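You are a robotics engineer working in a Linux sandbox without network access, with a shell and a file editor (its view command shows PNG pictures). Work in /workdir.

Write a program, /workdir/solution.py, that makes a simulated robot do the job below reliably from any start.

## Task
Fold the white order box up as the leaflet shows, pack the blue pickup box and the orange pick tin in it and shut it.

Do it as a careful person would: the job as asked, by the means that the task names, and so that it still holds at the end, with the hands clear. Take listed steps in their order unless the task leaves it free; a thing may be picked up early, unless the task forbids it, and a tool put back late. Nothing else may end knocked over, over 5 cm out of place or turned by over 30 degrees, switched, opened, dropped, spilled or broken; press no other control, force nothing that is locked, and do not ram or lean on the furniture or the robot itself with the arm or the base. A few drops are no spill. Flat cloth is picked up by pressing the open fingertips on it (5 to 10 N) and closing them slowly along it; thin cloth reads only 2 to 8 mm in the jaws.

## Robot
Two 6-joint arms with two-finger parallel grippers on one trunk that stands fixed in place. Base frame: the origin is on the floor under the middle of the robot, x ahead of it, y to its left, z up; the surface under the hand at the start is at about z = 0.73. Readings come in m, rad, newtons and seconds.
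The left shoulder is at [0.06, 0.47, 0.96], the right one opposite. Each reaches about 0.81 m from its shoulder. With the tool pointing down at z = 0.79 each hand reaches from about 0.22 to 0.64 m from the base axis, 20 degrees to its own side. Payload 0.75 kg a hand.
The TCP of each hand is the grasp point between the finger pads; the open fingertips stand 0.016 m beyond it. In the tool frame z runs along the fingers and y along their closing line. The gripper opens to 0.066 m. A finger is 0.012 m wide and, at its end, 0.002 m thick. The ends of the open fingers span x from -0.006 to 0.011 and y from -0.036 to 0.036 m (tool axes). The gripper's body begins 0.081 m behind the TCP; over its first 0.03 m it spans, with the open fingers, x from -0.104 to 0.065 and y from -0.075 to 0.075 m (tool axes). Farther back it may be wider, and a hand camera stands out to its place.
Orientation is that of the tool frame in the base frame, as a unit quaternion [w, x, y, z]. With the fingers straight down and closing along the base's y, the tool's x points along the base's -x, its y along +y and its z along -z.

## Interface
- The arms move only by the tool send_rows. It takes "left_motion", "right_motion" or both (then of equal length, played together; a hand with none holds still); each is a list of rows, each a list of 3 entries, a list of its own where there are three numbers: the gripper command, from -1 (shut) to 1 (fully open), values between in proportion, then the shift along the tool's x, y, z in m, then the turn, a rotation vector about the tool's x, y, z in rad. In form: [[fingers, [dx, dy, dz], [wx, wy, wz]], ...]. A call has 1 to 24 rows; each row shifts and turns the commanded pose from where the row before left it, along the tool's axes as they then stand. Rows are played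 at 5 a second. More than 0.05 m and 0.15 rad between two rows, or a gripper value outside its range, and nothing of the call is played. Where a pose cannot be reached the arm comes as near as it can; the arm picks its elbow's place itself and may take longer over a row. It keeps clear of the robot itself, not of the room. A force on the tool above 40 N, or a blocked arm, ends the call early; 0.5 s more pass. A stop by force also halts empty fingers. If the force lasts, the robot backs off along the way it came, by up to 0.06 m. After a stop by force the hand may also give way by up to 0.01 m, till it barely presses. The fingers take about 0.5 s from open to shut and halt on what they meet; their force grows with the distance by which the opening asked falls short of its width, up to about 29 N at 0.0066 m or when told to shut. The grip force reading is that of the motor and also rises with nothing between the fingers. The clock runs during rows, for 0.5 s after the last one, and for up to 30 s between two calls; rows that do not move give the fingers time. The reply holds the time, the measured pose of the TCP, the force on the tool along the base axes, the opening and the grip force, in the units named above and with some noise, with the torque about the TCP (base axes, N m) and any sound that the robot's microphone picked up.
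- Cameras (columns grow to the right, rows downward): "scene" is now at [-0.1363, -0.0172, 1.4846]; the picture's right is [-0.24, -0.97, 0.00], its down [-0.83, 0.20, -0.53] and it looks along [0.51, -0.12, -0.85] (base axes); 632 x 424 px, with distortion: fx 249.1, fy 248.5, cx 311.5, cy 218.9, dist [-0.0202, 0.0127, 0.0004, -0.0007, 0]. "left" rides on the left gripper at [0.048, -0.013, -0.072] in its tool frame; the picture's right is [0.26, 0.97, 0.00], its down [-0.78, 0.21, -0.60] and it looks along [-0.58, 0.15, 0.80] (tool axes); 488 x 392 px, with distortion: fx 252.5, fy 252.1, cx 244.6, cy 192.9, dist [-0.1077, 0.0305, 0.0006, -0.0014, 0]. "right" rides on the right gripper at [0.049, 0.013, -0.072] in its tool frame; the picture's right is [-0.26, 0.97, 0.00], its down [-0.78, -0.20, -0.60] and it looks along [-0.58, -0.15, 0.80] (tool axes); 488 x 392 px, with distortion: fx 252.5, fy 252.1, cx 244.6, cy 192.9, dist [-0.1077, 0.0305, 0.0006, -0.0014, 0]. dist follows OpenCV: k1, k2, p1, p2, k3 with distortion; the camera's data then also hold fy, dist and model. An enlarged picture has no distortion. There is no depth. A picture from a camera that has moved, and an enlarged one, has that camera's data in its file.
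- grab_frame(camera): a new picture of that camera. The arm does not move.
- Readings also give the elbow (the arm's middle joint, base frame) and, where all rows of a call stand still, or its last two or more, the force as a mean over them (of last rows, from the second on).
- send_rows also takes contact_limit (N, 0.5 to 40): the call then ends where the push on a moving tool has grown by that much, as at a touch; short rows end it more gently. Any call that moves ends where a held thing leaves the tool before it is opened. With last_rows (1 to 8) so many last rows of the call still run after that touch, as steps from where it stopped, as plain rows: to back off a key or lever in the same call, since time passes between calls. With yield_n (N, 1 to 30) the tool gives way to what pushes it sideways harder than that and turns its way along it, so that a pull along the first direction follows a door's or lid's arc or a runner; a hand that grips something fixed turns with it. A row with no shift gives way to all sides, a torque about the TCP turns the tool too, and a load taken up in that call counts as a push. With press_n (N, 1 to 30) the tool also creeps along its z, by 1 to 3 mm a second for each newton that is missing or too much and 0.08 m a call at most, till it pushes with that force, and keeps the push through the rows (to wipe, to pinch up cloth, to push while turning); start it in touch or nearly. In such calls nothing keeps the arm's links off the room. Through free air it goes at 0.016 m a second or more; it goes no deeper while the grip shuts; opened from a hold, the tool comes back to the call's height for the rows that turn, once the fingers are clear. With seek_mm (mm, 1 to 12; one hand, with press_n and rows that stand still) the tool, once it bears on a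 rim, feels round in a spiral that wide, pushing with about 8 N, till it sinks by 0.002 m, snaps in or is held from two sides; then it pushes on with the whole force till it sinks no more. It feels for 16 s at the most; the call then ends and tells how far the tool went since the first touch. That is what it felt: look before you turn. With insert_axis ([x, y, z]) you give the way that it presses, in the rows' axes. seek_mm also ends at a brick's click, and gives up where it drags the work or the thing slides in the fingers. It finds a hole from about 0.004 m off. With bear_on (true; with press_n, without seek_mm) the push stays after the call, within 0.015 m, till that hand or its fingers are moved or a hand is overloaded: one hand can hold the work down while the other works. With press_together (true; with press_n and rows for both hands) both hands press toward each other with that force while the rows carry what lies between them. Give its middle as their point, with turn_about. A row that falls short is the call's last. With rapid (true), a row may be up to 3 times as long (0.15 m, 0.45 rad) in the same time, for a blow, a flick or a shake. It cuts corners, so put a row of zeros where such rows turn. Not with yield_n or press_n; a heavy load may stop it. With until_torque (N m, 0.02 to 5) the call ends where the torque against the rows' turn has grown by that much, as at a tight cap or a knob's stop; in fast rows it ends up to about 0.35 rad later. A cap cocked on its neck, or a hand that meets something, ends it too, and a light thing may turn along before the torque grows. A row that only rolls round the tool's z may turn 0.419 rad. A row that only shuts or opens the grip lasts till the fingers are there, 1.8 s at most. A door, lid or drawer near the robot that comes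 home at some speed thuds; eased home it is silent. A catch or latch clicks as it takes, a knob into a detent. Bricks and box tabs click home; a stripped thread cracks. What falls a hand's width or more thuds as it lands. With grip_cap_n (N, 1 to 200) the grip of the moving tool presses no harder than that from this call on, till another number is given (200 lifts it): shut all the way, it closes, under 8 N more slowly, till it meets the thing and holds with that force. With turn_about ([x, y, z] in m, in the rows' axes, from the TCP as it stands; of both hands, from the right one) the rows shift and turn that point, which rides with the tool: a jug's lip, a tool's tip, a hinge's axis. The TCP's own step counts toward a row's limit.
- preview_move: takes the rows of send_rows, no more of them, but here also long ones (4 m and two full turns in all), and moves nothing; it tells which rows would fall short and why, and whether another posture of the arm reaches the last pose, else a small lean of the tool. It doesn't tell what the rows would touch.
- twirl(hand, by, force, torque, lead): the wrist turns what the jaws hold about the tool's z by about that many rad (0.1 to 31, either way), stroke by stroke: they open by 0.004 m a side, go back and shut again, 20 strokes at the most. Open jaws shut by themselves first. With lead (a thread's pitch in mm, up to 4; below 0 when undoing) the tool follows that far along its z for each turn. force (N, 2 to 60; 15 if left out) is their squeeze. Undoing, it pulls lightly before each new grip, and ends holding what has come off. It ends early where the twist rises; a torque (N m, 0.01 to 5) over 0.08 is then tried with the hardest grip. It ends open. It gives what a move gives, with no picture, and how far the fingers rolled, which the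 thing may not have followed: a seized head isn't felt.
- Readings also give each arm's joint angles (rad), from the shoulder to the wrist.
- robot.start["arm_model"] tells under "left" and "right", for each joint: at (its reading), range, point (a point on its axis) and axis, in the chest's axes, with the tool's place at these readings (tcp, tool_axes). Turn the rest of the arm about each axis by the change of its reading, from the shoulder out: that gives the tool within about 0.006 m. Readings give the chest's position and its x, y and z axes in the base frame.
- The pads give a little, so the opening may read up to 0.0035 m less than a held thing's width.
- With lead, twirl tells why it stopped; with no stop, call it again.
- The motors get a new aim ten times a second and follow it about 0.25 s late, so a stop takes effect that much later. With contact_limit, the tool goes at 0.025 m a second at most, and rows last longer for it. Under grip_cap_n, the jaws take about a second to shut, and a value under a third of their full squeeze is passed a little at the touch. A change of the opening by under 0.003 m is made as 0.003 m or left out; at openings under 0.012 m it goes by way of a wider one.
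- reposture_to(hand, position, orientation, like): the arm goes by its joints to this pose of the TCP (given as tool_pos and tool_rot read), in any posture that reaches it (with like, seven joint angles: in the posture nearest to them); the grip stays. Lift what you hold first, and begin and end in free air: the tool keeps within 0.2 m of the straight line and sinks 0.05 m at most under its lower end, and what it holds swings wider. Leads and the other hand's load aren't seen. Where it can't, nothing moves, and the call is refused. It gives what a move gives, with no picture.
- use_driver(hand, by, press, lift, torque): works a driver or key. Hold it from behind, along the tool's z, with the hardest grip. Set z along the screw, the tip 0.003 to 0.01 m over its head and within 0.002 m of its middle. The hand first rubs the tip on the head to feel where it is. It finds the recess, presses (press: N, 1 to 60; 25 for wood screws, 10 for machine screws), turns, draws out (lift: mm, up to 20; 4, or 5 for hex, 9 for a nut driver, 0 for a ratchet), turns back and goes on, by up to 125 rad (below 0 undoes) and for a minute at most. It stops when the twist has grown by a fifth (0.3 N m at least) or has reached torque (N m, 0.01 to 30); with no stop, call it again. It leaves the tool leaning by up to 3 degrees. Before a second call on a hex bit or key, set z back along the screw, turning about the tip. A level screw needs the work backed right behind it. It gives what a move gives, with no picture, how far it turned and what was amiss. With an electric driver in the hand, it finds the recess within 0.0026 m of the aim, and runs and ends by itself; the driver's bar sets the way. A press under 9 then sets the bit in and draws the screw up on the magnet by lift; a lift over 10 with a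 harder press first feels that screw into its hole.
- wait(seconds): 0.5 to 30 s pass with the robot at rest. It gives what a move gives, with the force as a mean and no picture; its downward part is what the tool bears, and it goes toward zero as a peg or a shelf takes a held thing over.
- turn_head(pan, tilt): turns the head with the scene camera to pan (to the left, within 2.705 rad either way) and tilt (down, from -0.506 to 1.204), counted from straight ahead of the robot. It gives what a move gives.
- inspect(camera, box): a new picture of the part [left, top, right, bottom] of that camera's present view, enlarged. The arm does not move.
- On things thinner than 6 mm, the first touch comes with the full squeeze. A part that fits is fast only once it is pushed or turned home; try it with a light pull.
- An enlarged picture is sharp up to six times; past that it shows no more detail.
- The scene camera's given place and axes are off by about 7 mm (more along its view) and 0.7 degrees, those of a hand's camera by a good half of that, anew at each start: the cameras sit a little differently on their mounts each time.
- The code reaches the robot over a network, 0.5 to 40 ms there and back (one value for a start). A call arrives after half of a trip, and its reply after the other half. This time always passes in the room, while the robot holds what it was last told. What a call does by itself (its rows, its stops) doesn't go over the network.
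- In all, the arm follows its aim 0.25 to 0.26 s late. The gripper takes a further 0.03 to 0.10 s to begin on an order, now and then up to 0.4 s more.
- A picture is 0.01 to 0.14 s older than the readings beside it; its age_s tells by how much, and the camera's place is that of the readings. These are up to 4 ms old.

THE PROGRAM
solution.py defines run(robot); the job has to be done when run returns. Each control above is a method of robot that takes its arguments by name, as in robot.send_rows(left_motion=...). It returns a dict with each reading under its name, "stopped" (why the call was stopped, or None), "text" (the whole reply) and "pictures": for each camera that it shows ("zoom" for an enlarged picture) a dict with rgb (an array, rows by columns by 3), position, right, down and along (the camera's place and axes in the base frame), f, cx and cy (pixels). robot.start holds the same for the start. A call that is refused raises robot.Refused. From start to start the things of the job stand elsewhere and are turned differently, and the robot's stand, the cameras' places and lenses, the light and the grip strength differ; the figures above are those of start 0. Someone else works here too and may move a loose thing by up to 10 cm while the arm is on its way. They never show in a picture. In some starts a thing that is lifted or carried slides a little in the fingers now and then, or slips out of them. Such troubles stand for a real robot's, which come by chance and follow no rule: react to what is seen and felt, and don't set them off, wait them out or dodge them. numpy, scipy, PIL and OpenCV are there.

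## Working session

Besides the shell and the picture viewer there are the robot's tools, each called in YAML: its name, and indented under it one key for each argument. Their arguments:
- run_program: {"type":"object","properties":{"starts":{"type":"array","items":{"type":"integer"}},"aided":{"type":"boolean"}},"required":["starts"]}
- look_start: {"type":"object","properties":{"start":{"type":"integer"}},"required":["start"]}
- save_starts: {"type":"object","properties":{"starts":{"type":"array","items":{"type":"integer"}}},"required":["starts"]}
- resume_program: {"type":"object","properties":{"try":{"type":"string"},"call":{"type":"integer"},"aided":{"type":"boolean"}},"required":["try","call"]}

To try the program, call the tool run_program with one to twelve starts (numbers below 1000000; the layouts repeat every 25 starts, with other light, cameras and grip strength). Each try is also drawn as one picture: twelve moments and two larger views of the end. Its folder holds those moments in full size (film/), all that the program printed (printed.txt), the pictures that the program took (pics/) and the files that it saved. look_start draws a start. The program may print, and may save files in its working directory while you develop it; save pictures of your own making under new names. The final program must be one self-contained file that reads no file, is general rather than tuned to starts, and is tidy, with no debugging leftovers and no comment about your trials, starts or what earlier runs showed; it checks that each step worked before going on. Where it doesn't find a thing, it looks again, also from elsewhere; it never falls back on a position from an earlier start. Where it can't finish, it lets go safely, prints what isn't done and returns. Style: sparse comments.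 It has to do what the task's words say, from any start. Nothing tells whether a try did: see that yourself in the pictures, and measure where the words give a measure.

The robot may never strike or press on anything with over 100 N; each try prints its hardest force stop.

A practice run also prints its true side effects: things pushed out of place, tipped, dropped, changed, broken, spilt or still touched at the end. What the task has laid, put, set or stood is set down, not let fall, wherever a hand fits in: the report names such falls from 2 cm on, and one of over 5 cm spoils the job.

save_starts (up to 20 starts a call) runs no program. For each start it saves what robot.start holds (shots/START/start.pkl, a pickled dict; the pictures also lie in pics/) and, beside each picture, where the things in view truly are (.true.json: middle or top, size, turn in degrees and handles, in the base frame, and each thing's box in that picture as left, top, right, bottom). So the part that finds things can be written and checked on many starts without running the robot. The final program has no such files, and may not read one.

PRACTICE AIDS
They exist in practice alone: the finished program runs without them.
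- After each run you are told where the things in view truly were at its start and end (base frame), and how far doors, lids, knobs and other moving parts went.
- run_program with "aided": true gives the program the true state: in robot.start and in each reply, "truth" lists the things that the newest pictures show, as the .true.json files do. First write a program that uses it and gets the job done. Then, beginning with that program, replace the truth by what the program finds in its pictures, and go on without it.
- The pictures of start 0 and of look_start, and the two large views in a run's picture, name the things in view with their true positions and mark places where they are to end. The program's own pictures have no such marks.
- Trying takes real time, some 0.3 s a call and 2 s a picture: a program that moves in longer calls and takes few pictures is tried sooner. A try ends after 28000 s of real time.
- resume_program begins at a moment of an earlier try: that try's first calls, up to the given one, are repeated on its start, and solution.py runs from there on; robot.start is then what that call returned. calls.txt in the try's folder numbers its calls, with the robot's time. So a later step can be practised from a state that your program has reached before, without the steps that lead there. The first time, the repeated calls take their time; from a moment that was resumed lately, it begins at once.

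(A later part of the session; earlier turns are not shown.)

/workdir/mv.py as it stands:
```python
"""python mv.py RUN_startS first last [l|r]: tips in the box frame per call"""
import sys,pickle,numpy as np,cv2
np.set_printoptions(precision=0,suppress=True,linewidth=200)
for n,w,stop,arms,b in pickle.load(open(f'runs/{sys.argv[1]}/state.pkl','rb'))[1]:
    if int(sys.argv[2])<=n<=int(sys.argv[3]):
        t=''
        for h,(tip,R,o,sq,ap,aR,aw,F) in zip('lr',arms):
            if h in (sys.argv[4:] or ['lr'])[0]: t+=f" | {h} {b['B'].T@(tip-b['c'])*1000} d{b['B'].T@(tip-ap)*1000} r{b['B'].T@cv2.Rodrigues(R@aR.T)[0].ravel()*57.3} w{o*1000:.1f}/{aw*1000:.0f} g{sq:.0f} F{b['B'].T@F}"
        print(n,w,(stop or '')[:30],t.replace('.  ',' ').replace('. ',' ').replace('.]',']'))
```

View /workdir/runs/079_start11/film.png

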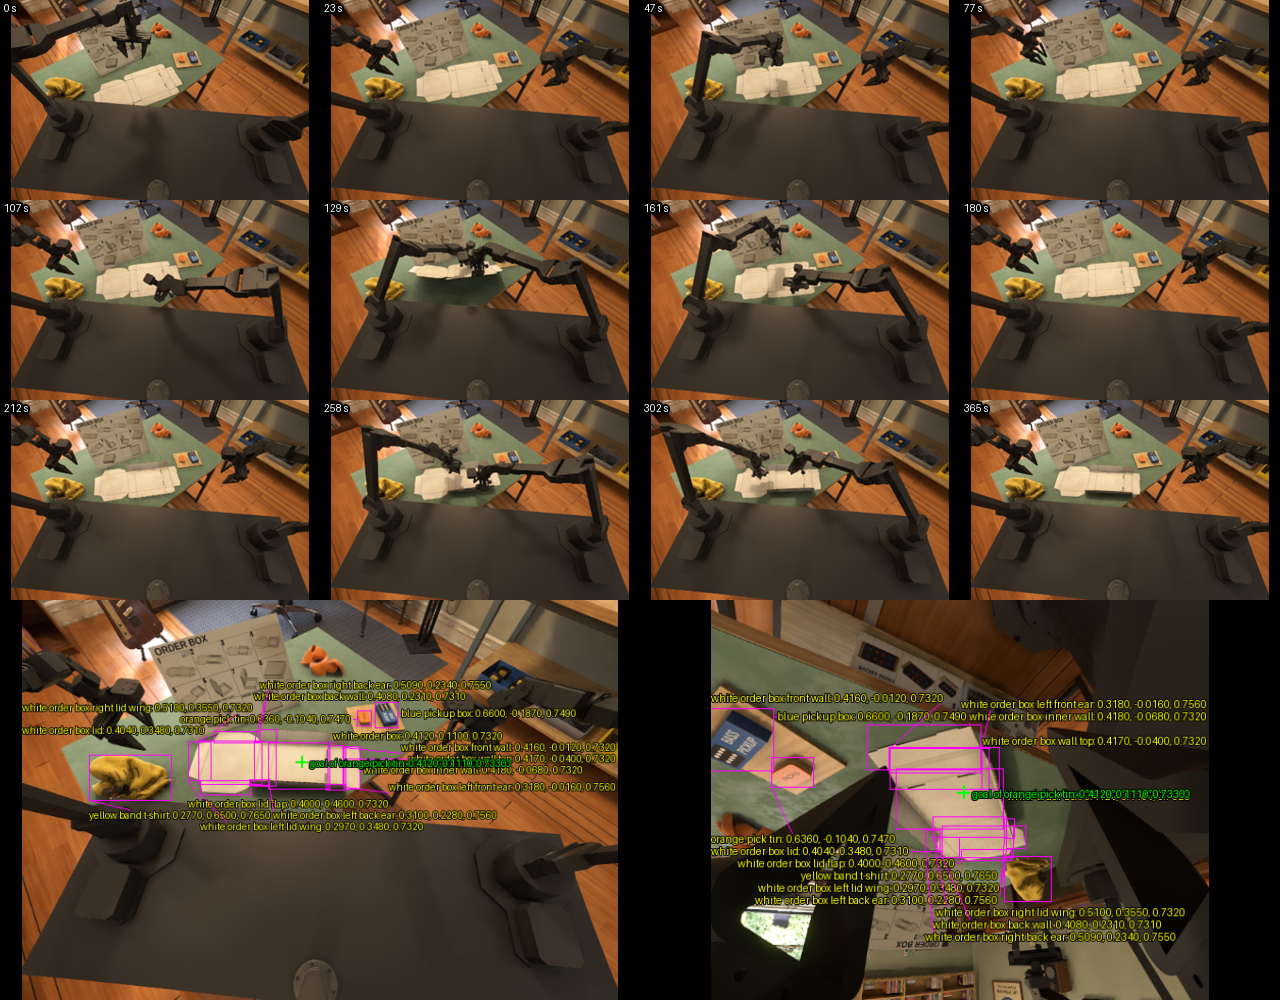

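run_program:
  starts: [11,4,15,33]
  aided: true

```text
start 11: the program ran to its end; ended at 813 s after 715 calls; force stops 0; side effects: none; picture: runs/080_start11/film.png
truly, at the start (base frame, m): white order box middle [0.395, 0.106, 0.731], turned 29.0 degrees; blue pickup box middle [0.658, -0.183, 0.749], turned -162.0 degrees; white order box inside top [0.394, 0.107, 0.733], turned 29.0 degrees; orange pick tin middle [0.636, -0.099, 0.747], turned -170.0 degrees; white order box back wall middle [0.336, 0.212, 0.731], turned to -0.0 degrees (shut 90.0, open 0.0); white order box left back ear middle [0.235, 0.156, 0.731], turned to 0.0 degrees (shut 90.0, open 0.0); white order box left side middle [0.293, 0.05, 0.731], turned to 0.0 degrees (shut 90.0, open 0.0); white order box lid middle [0.281, 0.315, 0.731], turned to 0.0 degrees (shut 90.0, open 0.0); white order box right back ear middle [0.439, 0.268, 0.731], turned to 0.0 degrees (shut 90.0, open 0.0); white order box left lid wing middle [0.185, 0.266, 0.731], turned to 0.0 degrees (shut 90.0, open 0.0); white order box right side middle [0.497, 0.162, 0.731], turned to 0.0 degrees (shut 90.0, open 0.0); white order box front wall middle [0.453, -0.001, 0.731], turned to -0.0 degrees (shut 90.0, open 0.0); white order box left front ear middle [0.351, -0.058, 0.731], turned to -0.0 degrees (shut 90.0, open 0.0); white order box right lid wing middle [0.373, 0.369, 0.731], turned to 0.0 degrees (shut 90.0, open 0.0); white order box wall top middle [0.467, -0.026, 0.731], turned to -0.0 degrees (shut 90.0, open 0.0); white order box right front ear middle [0.556, 0.054, 0.731], turned to -0.0 degrees (shut 90.0, open 0.0)
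truly, at the end (base frame, m): white order box middle [0.314, -0.013, 0.731], turned -80.0 degrees; blue pickup box middle [0.661, -0.188, 0.749], turned -161.0 degrees; white order box inside top [0.315, -0.013, 0.733], turned -80.0 degrees; orange pick tin middle [0.636, -0.104, 0.747], turned -169.0 degrees; yellow band t-shirt middle [0.277, 0.65, 0.765], its own corners (two of the hem, then the upper outer ends) [[0.33, 0.59, 0.732], [0.264, 0.63, 0.731], [0.334, 0.731, 0.731], [0.268, 0.555, 0.733]], the middle of its top edge [0.249, 0.752, 0.732], 17% lying open; white order box right lid wing middle [0.44, -0.084, 0.86], turned to 76.1 degrees (shut 90.0, open 0.0); white order box right side middle [0.33, -0.104, 0.757], turned to 88.8 degrees (shut 90.0, open 0.0); white order box wall top middle [0.222, -0.03, 0.782], turned to 81.4 degrees (shut 90.0, open 0.0); white order box right back ear middle [0.417, -0.06, 0.757], turned to 90.2 degrees (shut 90.0, open 0.0); white order box lid flap middle [0.443, 0.01, 0.969], turned to -8.8 degrees (shut 90.0, open 0.0); white order box inner wall middle [0.225, -0.029, 0.758], turned to 97.7 degrees (shut 90.0, open 0.0); white order box front wall middle [0.218, -0.03, 0.757], turned to 89.5 degrees (shut 90.0, open 0.0); white order box lid middle [0.443, 0.01, 0.857], turned to 48.0 degrees (shut 90.0, open 0.0); white order box back wall middle [0.427, 0.007, 0.749], turned to 43.2 degrees (shut 90.0, open 0.0); white order box left lid wing middle [0.408, 0.098, 0.86], turned to 73.0 degrees (shut 90.0, open 0.0); white order box left side middle [0.297, 0.077, 0.757], turned to 88.7 degrees (shut 90.0, open 0.0)
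truly, parts that move: white order box back wall turns from 90 (shut) to 0 (open) degrees: -0 at the start, -3.9 to 90.5 on the way, 43.2 at the end; white order box left back ear turns from 90 (shut) to 0 (open) degrees: 0 at the start, -0.5 to 166.9 on the way, 86.9 at the end; white order box left side turns from 90 (shut) to 0 (open) degrees: 0 at the start, 0 to 134.3 on the way, 88.7 at the end; white order box lid turns from 90 (shut) to 0 (open) degrees: 0 at the start, -3.2 to 90.9 on the way, 48 at the end; white order box right back ear turns from 90 (shut) to 0 (open) degrees: 0 at the start, -1.9 to 169.9 on the way, 90.2 at the end; white order box left lid wing turns from 90 (shut) to 0 (open) degrees: 0 at the start, 0 to 135.2 on the way, 73 at the end; white order box right side turns from 90 (shut) to 0 (open) degrees: 0 at the start, 0 to 135.5 on the way, 88.8 at the end; white order box front wall turns from 90 (shut) to 0 (open) degrees: -0 at the start, -0 to 90.5 on the way, 89.5 at the end
8 116 14  ERR -9 7 0.7; cal 0.7 w66/66;
[81] calibrated443 107 13  ERR -4 -3 -0.0;
[86] 443 107 13 ; engaged 50 [50, 2] w0/52; pried RS33 w0/51;
[106] 443 108 13 RS8; engaged 48 [49, 0] w50/0; pried LS32 w50/0;
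[130] 443 108 13 LS7; engaged 46 [48, 1] w37/0; swept RS136 w35/0;
[164] 438 108 16 RS70;
[175] 436 117 13 ; engaged 48 [48, 2] w0/38; swept LS134 w0/36;
[207] 442 119 15 LS68;
[218] 419 107 3 ;
[229] 404 109 -1 ;
[240] 397 109 -2 ; round RBE170 w14/0; round LBE167 w16/0;
[263] 397 109 -2 RBE90 LBE87; round RFE171 w0/15; round LFE169 w0/16;
[286] 397 109 -2 RFE92 LFE91; tipped LS92 FW39 w3/0;
[308] 394 101 -6 LS90 FW15; over FW90 WT66 IW14 w3/57; down FW90 WT97 IW60 LFE90 RFE90 w3/34; vice FW90 WT70 IW110 w3/9;   heard: click, click
 press 2 WT82 [93.0, 2.0, 47.0] w0/9;
[363] 399 98 -6 LBE88 RBE91; gripped ? L-1 LF1 w2/8; A BW90 L22 LF-0 w2/10;
[394] 404 88 -7 BW53 L76 LF-17 ERR 0 -3 0.2 !BW59-5 !L71+5;
[397] 404 91 -7 BW39 L93 LF-20; r 5 w2/8;
[411] 332 6 -88 BW36 L90 ERR -27 -1 0.1 !BW52-16 !L52+39 !LBE88-88 !RBE90-90 !RLW-0+108;[0.5, 0.4]
[415] 333 7 -89 BW50 L54;[0.5, 0.5]
[426] 331 7 -89 BW45 L43; taken BW40 L50 LLW1 RLW0 w2/2; rolled BW40 L50 LLW69 RLW63 w2/2; round BW37 L54 LLW118 w40/2;starting over: a wing was not pinched flat
  at 467 ['fold_wings:1210', 'wrap:1185']

[481] 333 18 -96 BW38 L47 RLW57 LLW71;
[495] 340 10 -90 BW61 L117 ERR -27 1 -0.2 !BW42+18 !L56+62 !LF5+43 !LBE87-81 !RBE90-90 !RLW56+18;[0.5, 0.4]
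[499] 352 8 -89 BW51 L49 !BW46+5 !L54-5;
[512] 331 9 -89 BW43 L49; taken BW44 L48 LLW69 RLW57 w2/2; rolled BW43 L47 LLW68 RLW65 w2/2; round BW44 L46 LLW71 w40/2;starting over: a wing was not pinched flat
  at 555 ['fold_wings:1210', 'wrap:1185']

[569] 312 -23 -76 BW45 L43 RLW74 LLW71;[0.6, 0.6, 0.5]
[583] 332 7 -89 BW29 L62 ERR -27 0 0.0 !BW48-19 !L51+12 !LF4+38 !LBE87-87 !RBE90-90;[0.6, 0.3]
[587] 345 7 -89 BW53 L48 !BW47+6 !L54-6;[0.6, 0.5]
[600] 328 10 -89 BW44 L48; taken BW44 L48 LLW71 RLW72 w2/2; rolled BW41 L47 LLW69 RLW64 w2/2; round BW40 L50 LLW117 w39/2;starting over: a wing was not pinched flat
  at 643 ['fold_wings:1210', 'wrap:1185']

[657] 331 18 -95 BW40 L47 RLW60 LLW75; taken BW40 L47 LLW74 RLW60 w2/2; rolled BW42 L50 LLW67 RLW67 w2/2; round BW43 L49 LLW73 w40/2;starting over: a wing was not pinched flat
  at 698 ['fold_wings:1210', 'wrap:1185']

[712] 310 -15 -80 BW46 L44 RLW77 LLW74 !L48-4 !LF-9+9 !RBE90-11;Not done: not folded: right lid wing, left lid wing
  at 712 ['work:1415', 'make_wings:1387', 'until:1351']

start 4: the program ran to its end; ended at 857 s after 800 calls; force stops 0; side effects: none; picture: runs/080_start4/film.png
truly, at the start (base frame, m): white order box middle [0.418, 0.097, 0.731], turned 10.0 degrees; blue pickup box middle [0.538, -0.286, 0.749], turned -108.0 degrees; white order box inside top [0.418, 0.099, 0.733], turned 10.0 degrees; orange pick tin middle [0.457, -0.255, 0.747], turned -116.0 degrees; white order box left side middle [0.303, 0.077, 0.731], turned to 0.0 degrees (shut 90.0, open 0.0); white order box left back ear middle [0.282, 0.196, 0.731], turned to 0.0 degrees (shut 90.0, open 0.0); white order box left front ear middle [0.324, -0.044, 0.731], turned to -0.0 degrees (shut 90.0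, open 0.0); white order box back wall middle [0.397, 0.217, 0.731], turned to -0.0 degrees (shut 90.0, open 0.0); white order box front wall middle [0.439, -0.023, 0.731], turned to -0.0 degrees (shut 90.0, open 0.0); white order box wall top middle [0.444, -0.051, 0.731], turned to -0.0 degrees (shut 90.0, open 0.0); white order box inner wall middle [0.449, -0.079, 0.731], turned to 0.0 degrees (shut 90.0, open 0.0); white order box right side middle [0.533, 0.117, 0.731], turned to 0.0 degrees (shut 90.0, open 0.0); white order box right back ear middle [0.511, 0.237, 0.731], turned to 0.0 degrees (shut 90.0, open 0.0); white order box right front ear middle [0.554, -0.003, 0.731], turned to -0.0 degrees (shut 90.0, open 0.0); white order box left lid wing middle [0.271, 0.316, 0.731], turned to 0.0 degrees (shut 90.0, open 0.0); white order box lid middle [0.376, 0.331, 0.731], turned to 0.0 degrees (shut 90.0, open 0.0)
truly, at the end (base frame, m): white order box middle [0.319, -0.021, 0.731], turned -76.0 degrees; blue pickup box middle [0.538, -0.286, 0.749], turned -108.0 degrees; white order box inside top [0.321, -0.02, 0.733], turned -76.0 degrees; orange pick tin middle [0.457, -0.255, 0.747], turned -116.0 degrees; white order box right side middle [0.342, -0.11, 0.757], turned to 88.7 degrees (shut 90.0, open 0.0); white order box right lid wing middle [0.454, -0.082, 0.86], turned to 73.8 degrees (shut 90.0, open 0.0); white order box right front ear middle [0.245, -0.105, 0.757], turned to 89.6 degrees (shut 90.0, open 0.0); order board middle [0.499, -0.271, 0.734], turned -111.0 degrees; white order box wall top middle [0.229, -0.044, 0.782], turned to 80.6 degrees (shut 90.0, open 0.0); white order box inner wall middle [0.232, -0.043, 0.758],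 turned to 98.5 degrees (shut 90.0, open 0.0); white order box front wall middle [0.226, -0.045, 0.757], turned to 89.5 degrees (shut 90.0, open 0.0); white order box right back ear middle [0.427, -0.059, 0.757], turned to 86.6 degrees (shut 90.0, open 0.0); white order box lid flap middle [0.449, 0.013, 0.969], turned to 0.8 degrees (shut 90.0, open 0.0); white order box lid middle [0.449, 0.013, 0.857], turned to 47.7 degrees (shut 90.0, open 0.0); white order box back wall middle [0.431, 0.008, 0.748], turned to 42.3 degrees (shut 90.0, open 0.0); white order box left side middle [0.296, 0.069, 0.757], turned to 88.7 degrees (shut 90.0, open 0.0)
truly, parts that move: white order box left side turns from 90 (shut) to 0 (open) degrees: 0 at the start, 0 to 138.8 on the way, 88.7 at the end; white order box left back ear turns from 90 (shut) to 0 (open) degrees: 0 at the start, -7.8 to 165.5 on the way, 86.1 at the end; white order box left front ear turns from 90 (shut) to 0 (open) degrees: -0 at the start, -7.8 to 167.2 on the way, 89.6 at the end; white order box back wall turns from 90 (shut) to 0 (open) degrees: -0 at the start, -3.2 to 90.5 on the way, 42.3 at the end; white order box front wall turns from 90 (shut) to 0 (open) degrees: -0 at the start, -0 to 90.6 on the way, 89.5 at the end; white order box wall top turns from 90 (shut) to 0 (open) degrees: -0 at the start, -0.1 to 98.4 on the way, 80.6 at the end; white order box inner wall turns from 90 (shut) to 0 (open) degrees: 0 at the start, 0 to 110.2 on the way, 98.5 at the end; white order box right side turns from 90 (shut) to 0 (open) degrees: 0 at the start, 0 to 134.5 on the way, 88.7 at the end
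; cal 0.5 w66/66;
[70] calibrated429 104 12  ERR -3 -8 -0.7;
[75] 429 104 12 ;
[86] 436 113 13 ; engaged 50 [49, 1] w0/51; pried RS33 w0/50;
[106] 437 113 13 RS8; engaged 48 [48, 1] w52/0; pried LS27 w52/0;
[130] 437 112 13 LS5; engaged 46 [45, 1] w38/0; swept RS134 w35/0;
[164] 430 111 16 RS67;
[175] 435 115 13 ; engaged 48 [48, 1] w0/37; swept LS125 w0/36;
[207] 445 118 17 LS61;
[218] 442 118 14 ; swept LS139 w0/36;
[246] 443 118 14 LS73;
[257] 415 108 3 ;
[268] 405 107 -0 ;
[279] 401 108 -1 ; round RBE167 w16/0; round LBE166 w16/0;
[302] 402 109 -1 RBE87 LBE86;
[313] 398 109 -2 ; round RFE172 w0/14; round LFE167 w0/16;
[336] 398 110 -2 RFE92 LFE89; tipped LS92 FW41 w3/0;
[360] 398 102 -7 LS90 FW15; over FW91 WT64 IW13 w3/56; down FW90 WT97 IW59 LFE90 RFE90 w3/33; vice FW90 WT70 IW110 w3/9;   heard: click, click
 press 2 WT80 [95.0, 2.0, 46.0] w0/9;
[415] 402 98 -6 LBE86 RBE87; gripped ? L-2 LF0 w2/8; A BW90 L22 LF0 w2/9;
[446] 406 89 -7 BW49 L79 LF-16 !BW55-6 !L73+6;
[449] 406 91 -7 BW38 L95 LF-21; r 7 w2/8;
[463] 364 12 -88 BW57 L47 !BW53+4 !L51-4;[0.6, 0.5]
[467] 331 4 -89 BW53 L51;[0.7, 0.5]
[478] 330 5 -88 BW41 L49; taken BW40 L50 LLW1 RLW1 w2/2; rolled BW42 L52 LLW70 RLW62 w2/2; round BW41 L52 LLW69 w40/2;starting over: a wing was not pinched flat
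  at 519 ['fold_wings:1210', 'wrap:1185']

[533] 316 -24 -76 BW41 L49 RLW71 LLW70;
[547] 356 10 -89 BW46 L51;[0.7, 0.4]
[551] 351 10 -89 BW49 L53 !LF2+33;[0.7, 0.5]
[564] 340 10 -89 BW43 L50;[0.7, 0.6, 0.5] taken BW43 L49 LLW69 RLW69 w2/2; rolled BW41 L49 LLW68 RLW64 w2/2; round BW42 L48 LLW71 w42/2;starting over: a wing was not pinched flat
  at 607 ['fold_wings:1210', 'wrap:1185']

[621] 321 -22 -76 BW42 L49 RLW75 LLW72;
[635] 348 9 -89 BW45 L51;[0.7, 0.5]
[639] 349 13 -89 BW47 L54;[0.7, 0.5]
[652] 342 8 -89 BW43 L50;[0.7, 0.6, 0.5] taken BW44 L49 LLW70 RLW73 w2/2; rolled BW42 L48 LLW70 RLW62 w2/2; round BW43 L48 LLW75 w40/2;starting over: a wing was not pinched flat
  at 695 ['fold_wings:1210', 'wrap:1185']

[709] 323 -24 -77 BW41 L49 RLW75 LLW76;[0.7, 0.6, 0.5]
[723] 364 8 -88 BW51 L48 !L52-4;[0.6, 0.5]
[727] 352 11 -89 BW52 L52;[0.7, 0.5]
[740] 335 9 -89 BW42 L50;[0.7, 0.5, 0.4] taken BW43 L49 LLW75 RLW73 w2/2; rolled BW41 L49 LLW69 RLW62 w2/2; round BW42 L48 LLW76 w40/2;starting over: a wing was not pinched flat
  at 783 ['fold_wings:1210', 'wrap:1185']

[797] 317 -25 -77 BW41 L50 RLW76 LLW77;Not done: not folded: right lid wing, left lid wing
  at 797 ['work:1415', 'make_wings:1387', 'until:1351']

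start 15: the program ran to its end; ended at 909 s after 818 calls; force stops 1, the hardest at 40 N; side effects: none; picture: runs/080_start15/film.png
truly, at the start (base frame, m): white order box middle [0.453, 0.127, 0.731], turned -6.0 degrees; blue pickup box middle [0.388, -0.248, 0.749], turned 149.0 degrees; white order box inside top [0.453, 0.129, 0.733], turned -6.0 degrees; orange pick tin middle [0.437, -0.176, 0.747], turned 141.0 degrees; white order box left side middle [0.337, 0.139, 0.731], turned to 0.0 degrees (shut 90.0, open 0.0); white order box left front ear middle [0.325, 0.017, 0.731], turned to -0.0 degrees (shut 90.0, open 0.0); white order box left back ear middle [0.349, 0.259, 0.731], turned to 0.0 degrees (shut 90.0, open 0.0); white order box front wall middle [0.441, 0.006, 0.731], turned to -0.0 degrees (shut 90.0, open 0.0); white order box back wall middle [0.465, 0.249, 0.731], turned to -0.0 degrees (shut 90.0, open 0.0); white order box wall top middle [0.438, -0.022, 0.731], turned to -0.0 degrees (shut 90.0, open 0.0); order board middle [0.412, -0.213, 0.734], turned 146.0 degrees; white order box inner wall middle [0.436, -0.05, 0.731], turned to 0.0 degrees (shut 90.0, open 0.0); white order box right side middle [0.569, 0.116, 0.731], turned to 0.0 degrees (shut 90.0, open 0.0); white order box left lid wing middle [0.37, 0.378, 0.731], turned to 0.0 degrees (shut 90.0, open 0.0); white order box lid middle [0.476, 0.365, 0.731], turned to 0.0 degrees (shut 90.0, open 0.0); white order box right front ear middle [0.557, -0.006, 0.731], turned to -0.0 degrees (shut 90.0, open 0.0)
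truly, at the end (base frame, m): white order box middle [0.321, -0.023, 0.731], turned -76.0 degrees; blue pickup box middle [0.392, -0.258, 0.749], turned 152.0 degrees; white order box inside top [0.323, -0.023, 0.733], turned -76.0 degrees; orange pick tin middle [0.437, -0.183, 0.747], turned 144.0 degrees; order board middle [0.413, -0.222, 0.734], turned 150.0 degrees; white order box right side middle [0.343, -0.112, 0.757], turned to 89.0 degrees (shut 90.0, open 0.0); white order box right lid wing middle [0.459, -0.084, 0.861], turned to 74.8 degrees (shut 90.0, open 0.0); white order box right front ear middle [0.245, -0.106, 0.757], turned to 89.6 degrees (shut 90.0, open 0.0); white order box wall top middle [0.23, -0.045, 0.782], turned to 82.2 degrees (shut 90.0, open 0.0); white order box inner wall middle [0.234, -0.044, 0.758], turned to 96.9 degrees (shut 90.0, open 0.0); white order box front wall middle [0.227, -0.046, 0.757], turned to 89.5 degrees (shut 90.0, open 0.0); white order box right back ear middle [0.426, -0.063, 0.757], turned to 91.5 degrees (shut 90.0, open 0.0); white order box lid flap middle [0.461, 0.011, 0.968], turned to -3.8 degrees (shut 90.0, open 0.0); white order box lid middle [0.455, 0.01, 0.857], turned to 45.6 degrees (shut 90.0, open 0.0); white order box back wall middle [0.433, 0.004, 0.748], turned to 42.0 degrees (shut 90.0, open 0.0); white order box left side middle [0.299, 0.066, 0.757], turned to 88.8 degrees (shut 90.0, open 0.0)
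truly, parts that move: white order box left side turns from 90 (shut) to 0 (open) degrees: 0 at the start, 0 to 141.4 on the way, 88.8 at the end; white order box left front ear turns from 90 (shut) to 0 (open) degrees: -0 at the start, -13.9 to 167.4 on the way, 89.6 at the end; white order box left back ear turns from 90 (shut) to 0 (open) degrees: 0 at the start, -13.8 to 168.3 on the way, 87.5 at the end; white order box front wall turns from 90 (shut) to 0 (open) degrees: -0 at the start, -0 to 90.5 on the way, 89.5 at the end; white order box back wall turns from 90 (shut) to 0 (open) degrees: -0 at the start, -2.8 to 90.5 on the way, 42 at the end; white order box wall top turns from 90 (shut) to 0 (open) degrees: -0 at the start, -0.1 to 98.2 on the way, 82.2 at the end; white order box inner wall turns from 90 (shut) to 0 (open) degrees: 0 at the start, 0 to 110.5 on the way, 96.9 at the end; white order box right side turns from 90 (shut) to 0 (open) degrees: 0 at the start, 0 to 134.6 on the way, 89 at the end
aged 46 [47, 0] w38/0; swept RS135 w37/0;
[175] 427 124 14 RS68; engaged 48 [48, 1] w0/36; swept LS126 w0/35;
[207] 437 128 18 LS63;
[218] 437 119 13 ; swept LS141 w0/36;
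[246] 438 119 13 LS76;
[257] 417 108 3 ;
[268] 403 108 -0 ;
[279] 397 109 -2 ; round RBE168 w15/0;starting over: stopped in row 11 (left hand): the force on the tool passed its limit at 40 N (the readings are from after the stop); the commanded pose is now the measured one
  at 292 ['ears:947', 'go:266', 'move:256']

[306] 428 91 -6 RBE87 LBE16;
[317] 398 109 -3 ; round RBE166 w16/0; round LBE168 w16/0;
[340] 398 110 -3 RBE92 LBE88; round RFE165 w0/15; round LFE167 w0/16;
[363] 399 109 -3 RFE88 LFE90; tipped LS92 FW40 w4/0;
[385] 396 99 -7 LS91 FW15; over FW90 WT63 IW14 w3/56; down FW90 WT98 IW56 LFE90 RFE90 w3/33; vice FW90 WT70 IW110 w3/9;   heard: click, click
 press 2 WT81 [92.0, 5.0, 38.0] w0/9;
[440] 400 100 -8 LBE89 RBE92; gripped ? L-1 LF1 w2/8; A BW90 L26 LF0 w2/8;
[471] 398 95 -8 BW41 L91 LF-19; r 12 w2/8;
[485] 385 12 -88 BW54 L58 !LF-13+24;
[489] 337 6 -89 BW57 L50 ERR 8 2 -0.4 !BW51+6 !L53-4 !RBE92+10;[0.6, 0.5]
[500] 327 7 -89 BW39 L44; taken BW38 L46 LLW2 RLW1 w2/2; rolled BW42 L50 LLW68 RLW65 w2/2; round BW43 L48 LLW68 w42/2;starting over: a wing was not pinched flat
  at 541 ['fold_wings:1210', 'wrap:1185']

[555] 305 -24 -76 BW43 L43 RLW71 LLW69;[0.7, 0.5, 0.7]
[569] 360 10 -89 BW42 L56 !BW46-4 !L51+4 !LF6+46;
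[573] 351 11 -89 BW49 L52;
[586] 329 10 -89 BW42 L44; taken BW42 L45 LLW68 RLW70 w2/2; rolled BW42 L50 LLW69 RLW65 w2/2; round BW43 L49 LLW72 w40/2;starting over: a wing was not pinched flat
  at 627 ['fold_wings:1210', 'wrap:1185']

[641] 309 -22 -76 BW41 L47 RLW73 LLW73;
[655] 353 8 -89 BW45 L50 !L54-4;
[659] 354 11 -89 BW46 L54;
[672] 337 9 -89 BW39 L48; taken BW42 L45 LLW72 RLW73 w2/2; rolled BW42 L50 LLW69 RLW64 w2/2; round BW44 L49 LLW75 w40/2;starting over: a wing was not pinched flat
  at 713 ['fold_wings:1210', 'wrap:1185']

[727] 320 -22 -77 BW42 L46 RLW75 LLW76;[0.7, 0.5, 0.7]
[741] 351 8 -89 BW47 L48 !L52-4;
[745] 352 12 -90 BW49 L50;
[758] 335 9 -89 BW42 L44; taken BW42 L45 LLW75 RLW74 w2/2; rolled BW42 L50 LLW70 RLW64 w2/2; round BW44 L49 LLW75 w40/2;starting over: a wing was not pinched flat
  at 801 ['fold_wings:1210', 'wrap:1185']

[815] 337 -17 -76 BW89 L91 RLW70 LLW83 ERR 19 7 0.0 !BW42+47 !L46+45 !LF-4+17 !RBE92-19 !RLW75-5;[0.5, 0.5, 0.5]Not done: not folded: right lid wing, left lid wing
  at 815 ['work:1415', 'make_wings:1387', 'until:1351']

start 33: the program ran to its end; ended at 968 s after 849 calls; force stops 0; side effects: none; picture: runs/080_start33/film.png
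truly, at the start (base frame, m): white order box middle [0.321, 0.136, 0.731], turned 13.0 degrees; blue pickup box middle [0.464, -0.274, 0.749], turned -131.0 degrees; white order box inside top [0.32, 0.138, 0.733], turned 13.0 degrees; orange pick tin middle [0.402, -0.214, 0.747], turned -139.0 degrees; white order box front wall middle [0.348, 0.018, 0.731], turned to -0.0 degrees (shut 90.0, open 0.0); white order box wall top middle [0.355, -0.01, 0.731], turned to -0.0 degrees (shut 90.0, open 0.0); white order box inner wall middle [0.361, -0.037, 0.731], turned to 0.0 degrees (shut 90.0, open 0.0); white order box right front ear middle [0.462, 0.044, 0.731], turned to -0.0 degrees (shut 90.0, open 0.0); white order box right side middle [0.434, 0.163, 0.731], turned to 0.0 degrees (shut 90.0, open 0.0); white order box left front ear middle [0.235, -0.009, 0.731], turned to -0.0 degrees (shut 90.0, open 0.0); order board middle [0.434, -0.245, 0.734], turned -134.0 degrees; white order box left side middle [0.207, 0.11, 0.731], turned to 0.0 degrees (shut 90.0, open 0.0); white order box back wall middle [0.293, 0.255, 0.731], turned to -0.0 degrees (shut 90.0, open 0.0); white order box right back ear middle [0.406, 0.281, 0.731], turned to 0.0 degrees (shut 90.0, open 0.0); orange cloth middle [0.719, -0.264, 0.749], its own corners [[0.625, -0.298, 0.731], [0.696, -0.343, 0.731], [0.746, -0.229, 0.753], [0.67, -0.237, 0.731]], 22% lying open; white order box lid middle [0.266, 0.369, 0.731], turned to -0.0 degrees (shut 90.0, open 0.0)
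truly, at the end (base frame, m): white order box middle [0.308, -0.027, 0.731], turned -77.0 degrees; blue pickup box middle [0.464, -0.274, 0.749], turned -131.0 degrees; white order box inside top [0.309, -0.027, 0.733], turned -77.0 degrees; orange pick tin middle [0.402, -0.214, 0.747], turned -139.0 degrees; white order box right lid wing middle [0.442, -0.092, 0.861], turned to 73.4 degrees (shut 90.0, open 0.0); order board middle [0.434, -0.245, 0.734], turned -134.0 degrees; white order box right side middle [0.328, -0.117, 0.757], turned to 88.7 degrees (shut 90.0, open 0.0); white order box wall top middle [0.216, -0.047, 0.782], turned to 80.7 degrees (shut 90.0, open 0.0); white order box right back ear middle [0.412, -0.069, 0.757], turned to 91.3 degrees (shut 90.0, open 0.0); white order box inner wall middle [0.22, -0.046, 0.758], turned to 98.3 degrees (shut 90.0, open 0.0); white order box front wall middle [0.213, -0.048, 0.757], turned to 89.5 degrees (shut 90.0, open 0.0); white order box lid flap middle [0.443, 0.003, 0.969], turned to 1.6 degrees (shut 90.0, open 0.0); white order box lid middle [0.44, 0.003, 0.857], turned to 45.7 degrees (shut 90.0, open 0.0); white order box back wall middle [0.42, -0.002, 0.749], turned to 42.6 degrees (shut 90.0, open 0.0); white order box left side middle [0.287, 0.063, 0.757], turned to 88.7 degrees (shut 90.0, open 0.0); white order box left lid wing middle [0.402, 0.09, 0.861], turned to 70.7 degrees (shut 90.0, open 0.0)
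truly, parts that move: white order box front wall turns from 90 (shut) to 0 (open) degrees: -0 at the start, -0.2 to 90.5 on the way, 89.5 at the end; white order box wall top turns from 90 (shut) to 0 (open) degrees: -0 at the start, -0.1 to 98.3 on the way, 80.7 at the end; white order box inner wall turns from 90 (shut) to 0 (open) degrees: 0 at the start, 0 to 110.1 on the way, 98.3 at the end; white order box right front ear turns from 90 (shut) to 0 (open) degrees: -0 at the start, -2.3 to 167.2 on the way, 89.6 at the end; white order box right side turns from 90 (shut) to 0 (open) degrees: 0 at the start, 0 to 135.8 on the way, 88.7 at the end; white order box left front ear turns from 90 (shut) to 0 (open) degrees: -0 at the start, -10.2 to 166.9 on the way, 89.6 at the end; white order box left side turns from 90 (shut) to 0 (open) degrees: 0 at the start, 0 to 139.9 on the way, 88.7 at the end; white order box back wall turns from 90 (shut) to 0 (open) degrees: -0 at the start, -5.1 to 90.5 on the way, 42.6 at the end
d439 129 13  ERR 3 5 0.8;
[77] 439 129 13 ; engaged 50 [48, 0] w0/52; pried RS33 w0/52;
[97] 441 130 13 RS8; engaged 48 [47, 0] w52/0; pried LS30 w51/0;
[121] 441 131 13 LS6; engaged 46 [47, 0] w37/0; swept RS136 w35/0;
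[155] 435 132 16 RS69;
[166] 436 123 13 ; engaged 48 [47, 0] w0/37; swept LS120 w0/36;
[198] 447 125 18 LS60;
[209] 438 119 13 ; swept LS140 w0/36;
[237] 439 119 13 LS74;
[248] 421 108 3 ;
[259] 404 109 -0 ;
[270] 397 109 -2 ; round RBE167 w16/0; round LBE15 w14/0;
[294] 365 256 -32 RBE83 LBE10 !RBE87-4;
[310] 344 194 -30 ;
[323] 368 130 -13 ;
[334] 393 120 -7 ; round RBE167 w14/0; round LBE167 w15/0;
[357] 393 120 -7 RBE91 LBE87;
[368] 391 112 -4 ; round RFE167 w0/16; round LFE167 w0/15;
[391] 392 111 -4 RFE90 LFE89; tipped LS92 FW40 w3/0;
[413] 388 102 -8 LS91 FW13; over FW90 WT64 IW14 w3/57; down FW90 WT97 IW57 LFE90 RFE90 w3/33; vice FW90 WT70 IW110 w3/9;   heard: click, click
 press 2 WT81 [87.0, 3.0, 42.0] w0/9;
[468] 389 100 -8 LBE86 RBE92; gripped ? L-2 LF1 w2/8; A BW90 L23 LF0 w2/9;
[499] 390 95 -8 BW45 L85 LF-18 !BW53-8 !L77+8;
[502] 390 98 -8 BW39 L93 LF-21; r 7 w2/8;
[516] 366 19 -88 BW52 L53 !L57-4;
[520] 335 8 -89 BW49 L58;
[531] 330 9 -89 BW42 L45; taken BW40 L48 LLW0 RLW1 w2/2; rolled BW42 L50 LLW65 RLW67 w2/2; round BW43 L49 LLW67 w40/2;starting over: a wing was not pinched flat
  at 572 ['fold_wings:1210', 'wrap:1185']

[586] 312 -24 -76 BW42 L47 RLW72 LLW68 !RBE91-13;
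[600] 361 8 -89 BW52 L47 !BW48+4 !L52-5;
[604] 344 9 -90 BW52 L50;
[615] 329 11 -90 BW43 L47; taken BW43 L47 LLW66 RLW70 w2/2; rolled BW41 L46 LLW67 RLW65 w2/2; round BW42 L44 LLW69 w40/2;starting over: a wing was not pinched flat
  at 656 ['fold_wings:1210', 'wrap:1185']

[670] 310 -24 -77 BW43 L44 RLW75 LLW69 !LF-9+11;[0.6, 0.5, 0.8]
[684] 357 9 -89 BW44 L52;
[688] 359 10 -90 BW52 L49 !BW47+5 !L54-5;
[701] 328 12 -90 BW43 L48; taken BW43 L47 LLW68 RLW72 w2/2; rolled BW41 L48 LLW69 RLW63 w2/2; round BW42 L46 LLW72 w39/2;starting over: a wing was not pinched flat
  at 744 ['fold_wings:1210', 'wrap:1185']

[758] 310 -20 -78 BW43 L45 RLW75 LLW73;[0.7, 0.5, 0.8]
[772] 354 9 -89 BW47 L50;
[776] 352 8 -90 BW49 L52;
[789] 333 11 -89 BW43 L48; taken BW43 L47 LLW72 RLW72 w2/2; rolled BW41 L47 LLW69 RLW63 w2/2; round BW42 L46 LLW71 w39/2;starting over: a wing was not pinched flat
  at 832 ['fold_wings:1210', 'wrap:1185']

[846] 314 -22 -77 BW41 L48 RLW76 LLW71;Not done: not folded: right lid wing, left lid wing
  at 846 ['work:1415', 'make_wings:1387', 'until:1351']
```

```bash
cd /workdir && python mv.py 080_start4 494 522 | cut -c1-220; ls runs/080_start4/pics | tail -60 | head -30 | tr '\n' ' '; cat mont.py; grep -n "wrap" dev/lid.py | head
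```

```text
495 fold_wings:1203   | l [-106 125 175] d[-2 3 1] r[0 0 0] w1.8/0 g33 F[ 1 -1 -0] | r [ 96 107 175] d[-1 -1 2] r[0 0 0] w1.8/0 g33 F[-3 4 -8]
497 fold_wings:1203   | l [-98 112 174] d[-1 3 1] r[0 0 0] w1.8/0 g33 F[ 3 2 -6] | r [ 97 109 175] d[0 0 2] r[ 0 -0 0] w1.8/0 g33 F[-1 -0 -2]
499 fold_wings:1203   | l [-95 110 175] d[2 2 1] r[ 0 0 -0] w1.8/0 g33 F[ 0 0 -2] | r [ 72 106 174] d[-2 -6 -0] r[-1 -0 2] w2.0/0 g33 F[ 3 -0 -0]
501 fold_wings:1203   | l [-95 110 174] d[2 1 0] r[ 0 0 -0] w1.8/0 g33 F[-0 -1 -2] | r [ 97 109 175] d[2 2 1] r[ 0 0 -1] w1.8/0 g33 F[-1 0 -1]
503 fold_wings:1203   | l [-69 106 175] d[ 5 -5 1] r[ 0 0 -1] w1.8/0 g33 F[-2 1 -3] | r [ 97 110 176] d[2 3 2] r[ 0 0 -1] w1.8/0 g33 F[-1 -1 -2]
505 fold_wings:1203   | l [-91 110 175] d[2 3 2] r[ 0 -0 1] w1.8/0 g33 F[-0 -1 -1] | r [ 97 109 177] d[1 2 3] r[ 0 0 -1] w1.8/0 g33 F[-0 -0 -2]
508 release:282   | l [-90 110 179] d[3 4 5] r[ 1 -1 0] w29.8/30 g0 F[-1 -1 -1] | r [ 97 109 176] d[2 2 3] r[ 0 0 -1] w1.8/0 g33 F[-1 -0 -2]
510 fold_wings:1209   | l [-101  86 214] d[-1 2 2] r[ 0 -0 0] w29.8/30 g0 F[ 5 3 -7] | r [ 97 109 176] d[2 2 3] r[ 0 0 -1] w1.8/0 g33 F[-0 -1 -1]
512 wrap:1178   | l [-120 115 147] d[2 1 3] r[ 0 -1 -1] w42.8/42 g0 F[ 5 4 -3] | r [ 97 109 176] d[2 1 3] r[ 0 0 -1] w1.8/0 g33 F[-0 -1 -1]
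514 wrap:1180   | l [-59 122 151] d[3 8 7] r[ 1 -1 1] w39.8/40 g0 F[-1 -1 -0] | r [ 88 100 176] d[-7 -8 2] r[-0 1 0] w1.8/0 g33 F[ 0 -0 -0]
517 wrap:1183   | l [-59 124 149] d[3 1 4] r[ 1 -1 -0] w0.0/0 g23 F[-2 -1 -1] | r [ 95 105 176] d[-1 -2 3] r[0 0 0] w1.8/0 g33 F[ 1 -0 -1]
519 grip:275   | l [-59 124 149] d[3 2 4] r[ 1 -1 -0] w0.0/0 g23 F[-2 -0 -1] | r [ 95 105 176] d[-1 -2 3] r[0 0 0] w1.8/0 g33 F[ 1 -0 0]
690_right.json 690_right.png 691_zoom.json 691_zoom.png 708_scene.json 708_scene.png 721_scene.json 721_scene.png 730_scene.json 730_scene.png 735_left.json 735_left.png 736_right.json 736_right.png 737_zoom.json 737_zoom.png 746_left.json 746_left.png 747_right.json 747_right.png 748_zoom.json 748_zoom.png 761_right.json 761_right.png 762_zoom.json 762_zoom.png 765_right.json 765_right.png 766_zoom.json 766_zoom.png import sys,glob,cv2,numpy as np
d=sorted(glob.glob('runs/*'))[-1] if sys.argv[1]=='last' else glob.glob('runs/%s*'%sys.argv[1])[0]
pat=sys.argv[2] if len(sys.argv)>2 else 'zoom'
f=sorted(x for x in glob.glob(d+'/pics/*.png') if any(p in x.split('/')[-1] for p in pat.split(',')) and '000_' not in x)
if len(sys.argv)>3: f=eval('f['+sys.argv[3]+']')
W=int(sys.argv[4]) if len(sys.argv)>4 else 520
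ims=[]
for x in f:
    im=cv2.imread(x); im=cv2.resize(im,(W,int(W*0.7)),interpolation=cv2.INTER_AREA); im=(255*(im/255.)**0.8).astype(np.uint8)
    cv2.putText(im,x.split('/')[-1][:-4],(4,16),0,0.5,(0,255,255),1); ims.append(im)
n=min(len(ims),1600//W if len(ims)!=4 else 2)
while len(ims)%n: ims.append(ims[0]*0)
cv2.imwrite('v/m.png',np.vstack([np.hstack(ims[i:i+n]) for i in range(0,len(ims),n)])); print(d,len(f))
```

```bash
cd /workdir && ls runs/080_start11/pics | tr '\n' ' ' | cut -c1-600; echo; ls runs/080_start4/pics/*.png | xargs -n1 basename | tr '\n' ' '; grep -n -A22 "def wings" dev/lid.py | cut -c1-220 | head -60
```

```text
000_left.json 000_left.png 000_right.json 000_right.png 000_scene.json 000_scene.png 006_zoom.json 006_zoom.png 018_zoom.json 018_zoom.png 029_zoom.json 029_zoom.png 030_zoom.json 030_zoom.png 033_left.json 033_left.png 040_left.json 040_left.png 046_left.json 046_left.png 052_left.json 052_left.png 058_left.json 058_left.png 061_left.json 061_left.png 067_left.json 067_left.png 073_right.json 073_right.png 077_right.json 077_right.png 080_right.json 080_right.png 084_right.json 084_right.png 087_right.json 087_right.png 093_right.json 093_right.png 096_right.json 096_right.png 097_zoom.json 0

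000_left.png 000_right.png 000_scene.png 006_zoom.png 017_zoom.png 018_zoom.png 021_left.png 027_left.png 031_left.png 037_left.png 043_left.png 046_left.png 052_left.png 058_right.png 062_right.png 065_right.png 069_right.png 072_right.png 078_right.png 082_right.png 083_zoom.png 086_left.png 087_right.png 088_zoom.png 099_left.png 100_right.png 101_zoom.png 114_scene.png 122_left.png 123_right.png 124_zoom.png 139_scene.png 149_left.png 150_right.png 151_zoom.png 178_scene.png 185_left.png 186_right.png 187_zoom.png 198_left.png 199_right.png 200_zoom.png 224_scene.png 231_left.png 232_right.png 233_zoom.png 243_left.png 244_right.png 245_zoom.png 265_scene.png 272_left.png 273_right.png 274_zoom.png 284_left.png 285_right.png 286_zoom.png 296_left.png 297_right.png 298_zoom.png 308_left.png 309_right.png 310_zoom.png 318_scene.png 325_scene.png 332_left.png 333_right.png 334_zoom.png 344_left.png 345_right.png 346_zoom.png 353_scene.png 360_scene.png 367_left.png 368_right.png 369_zoom.png 385_scene.png 394_zoom.png 403_scene.png 420_scene.png 423_scene.png 434_scene.png 447_left.png 448_right.png 449_zoom.png 473_scene.png 478_scene.png 481_zoom.png 484_zoom.png 497_right.png 498_zoom.png 501_right.png 502_zoom.png 512_left.png 513_right.png 514_zoom.png 529_scene.png 542_scene.png 551_scene.png 556_left.png 557_right.png 558_zoom.png 567_left.png 568_right.png 569_zoom.png 582_right.png 583_zoom.png 587_right.png 588_zoom.png 599_left.png 600_right.png 601_zoom.png 619_scene.png 632_scene.png 641_scene.png 646_left.png 647_right.png 648_zoom.png 657_left.png 658_right.png 659_zoom.png 672_right.png 673_zoom.png 676_right.png 677_zoom.png 689_left.png 690_right.png 691_zoom.png 708_scene.png 721_scene.png 730_scene.png 735_left.png 736_right.png 737_zoom.png 746_left.png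 747_right.png 748_zoom.png 761_right.png 762_zoom.png 765_right.png 766_zoom.png 778_left.png 779_right.png 780_zoom.png 797_scene.png 810_scene.png 819_scene.png 824_left.png 825_right.png 826_zoom.png 835_left.png 836_right.png 837_zoom.png 838_left.png 839_right.png 840_zoom.png 
```

```bash
cd /workdir && python mont.py 080_start4 551_scene,556_left,558_zoom,557_right : 760
```

```text
runs/080_start4 4
```

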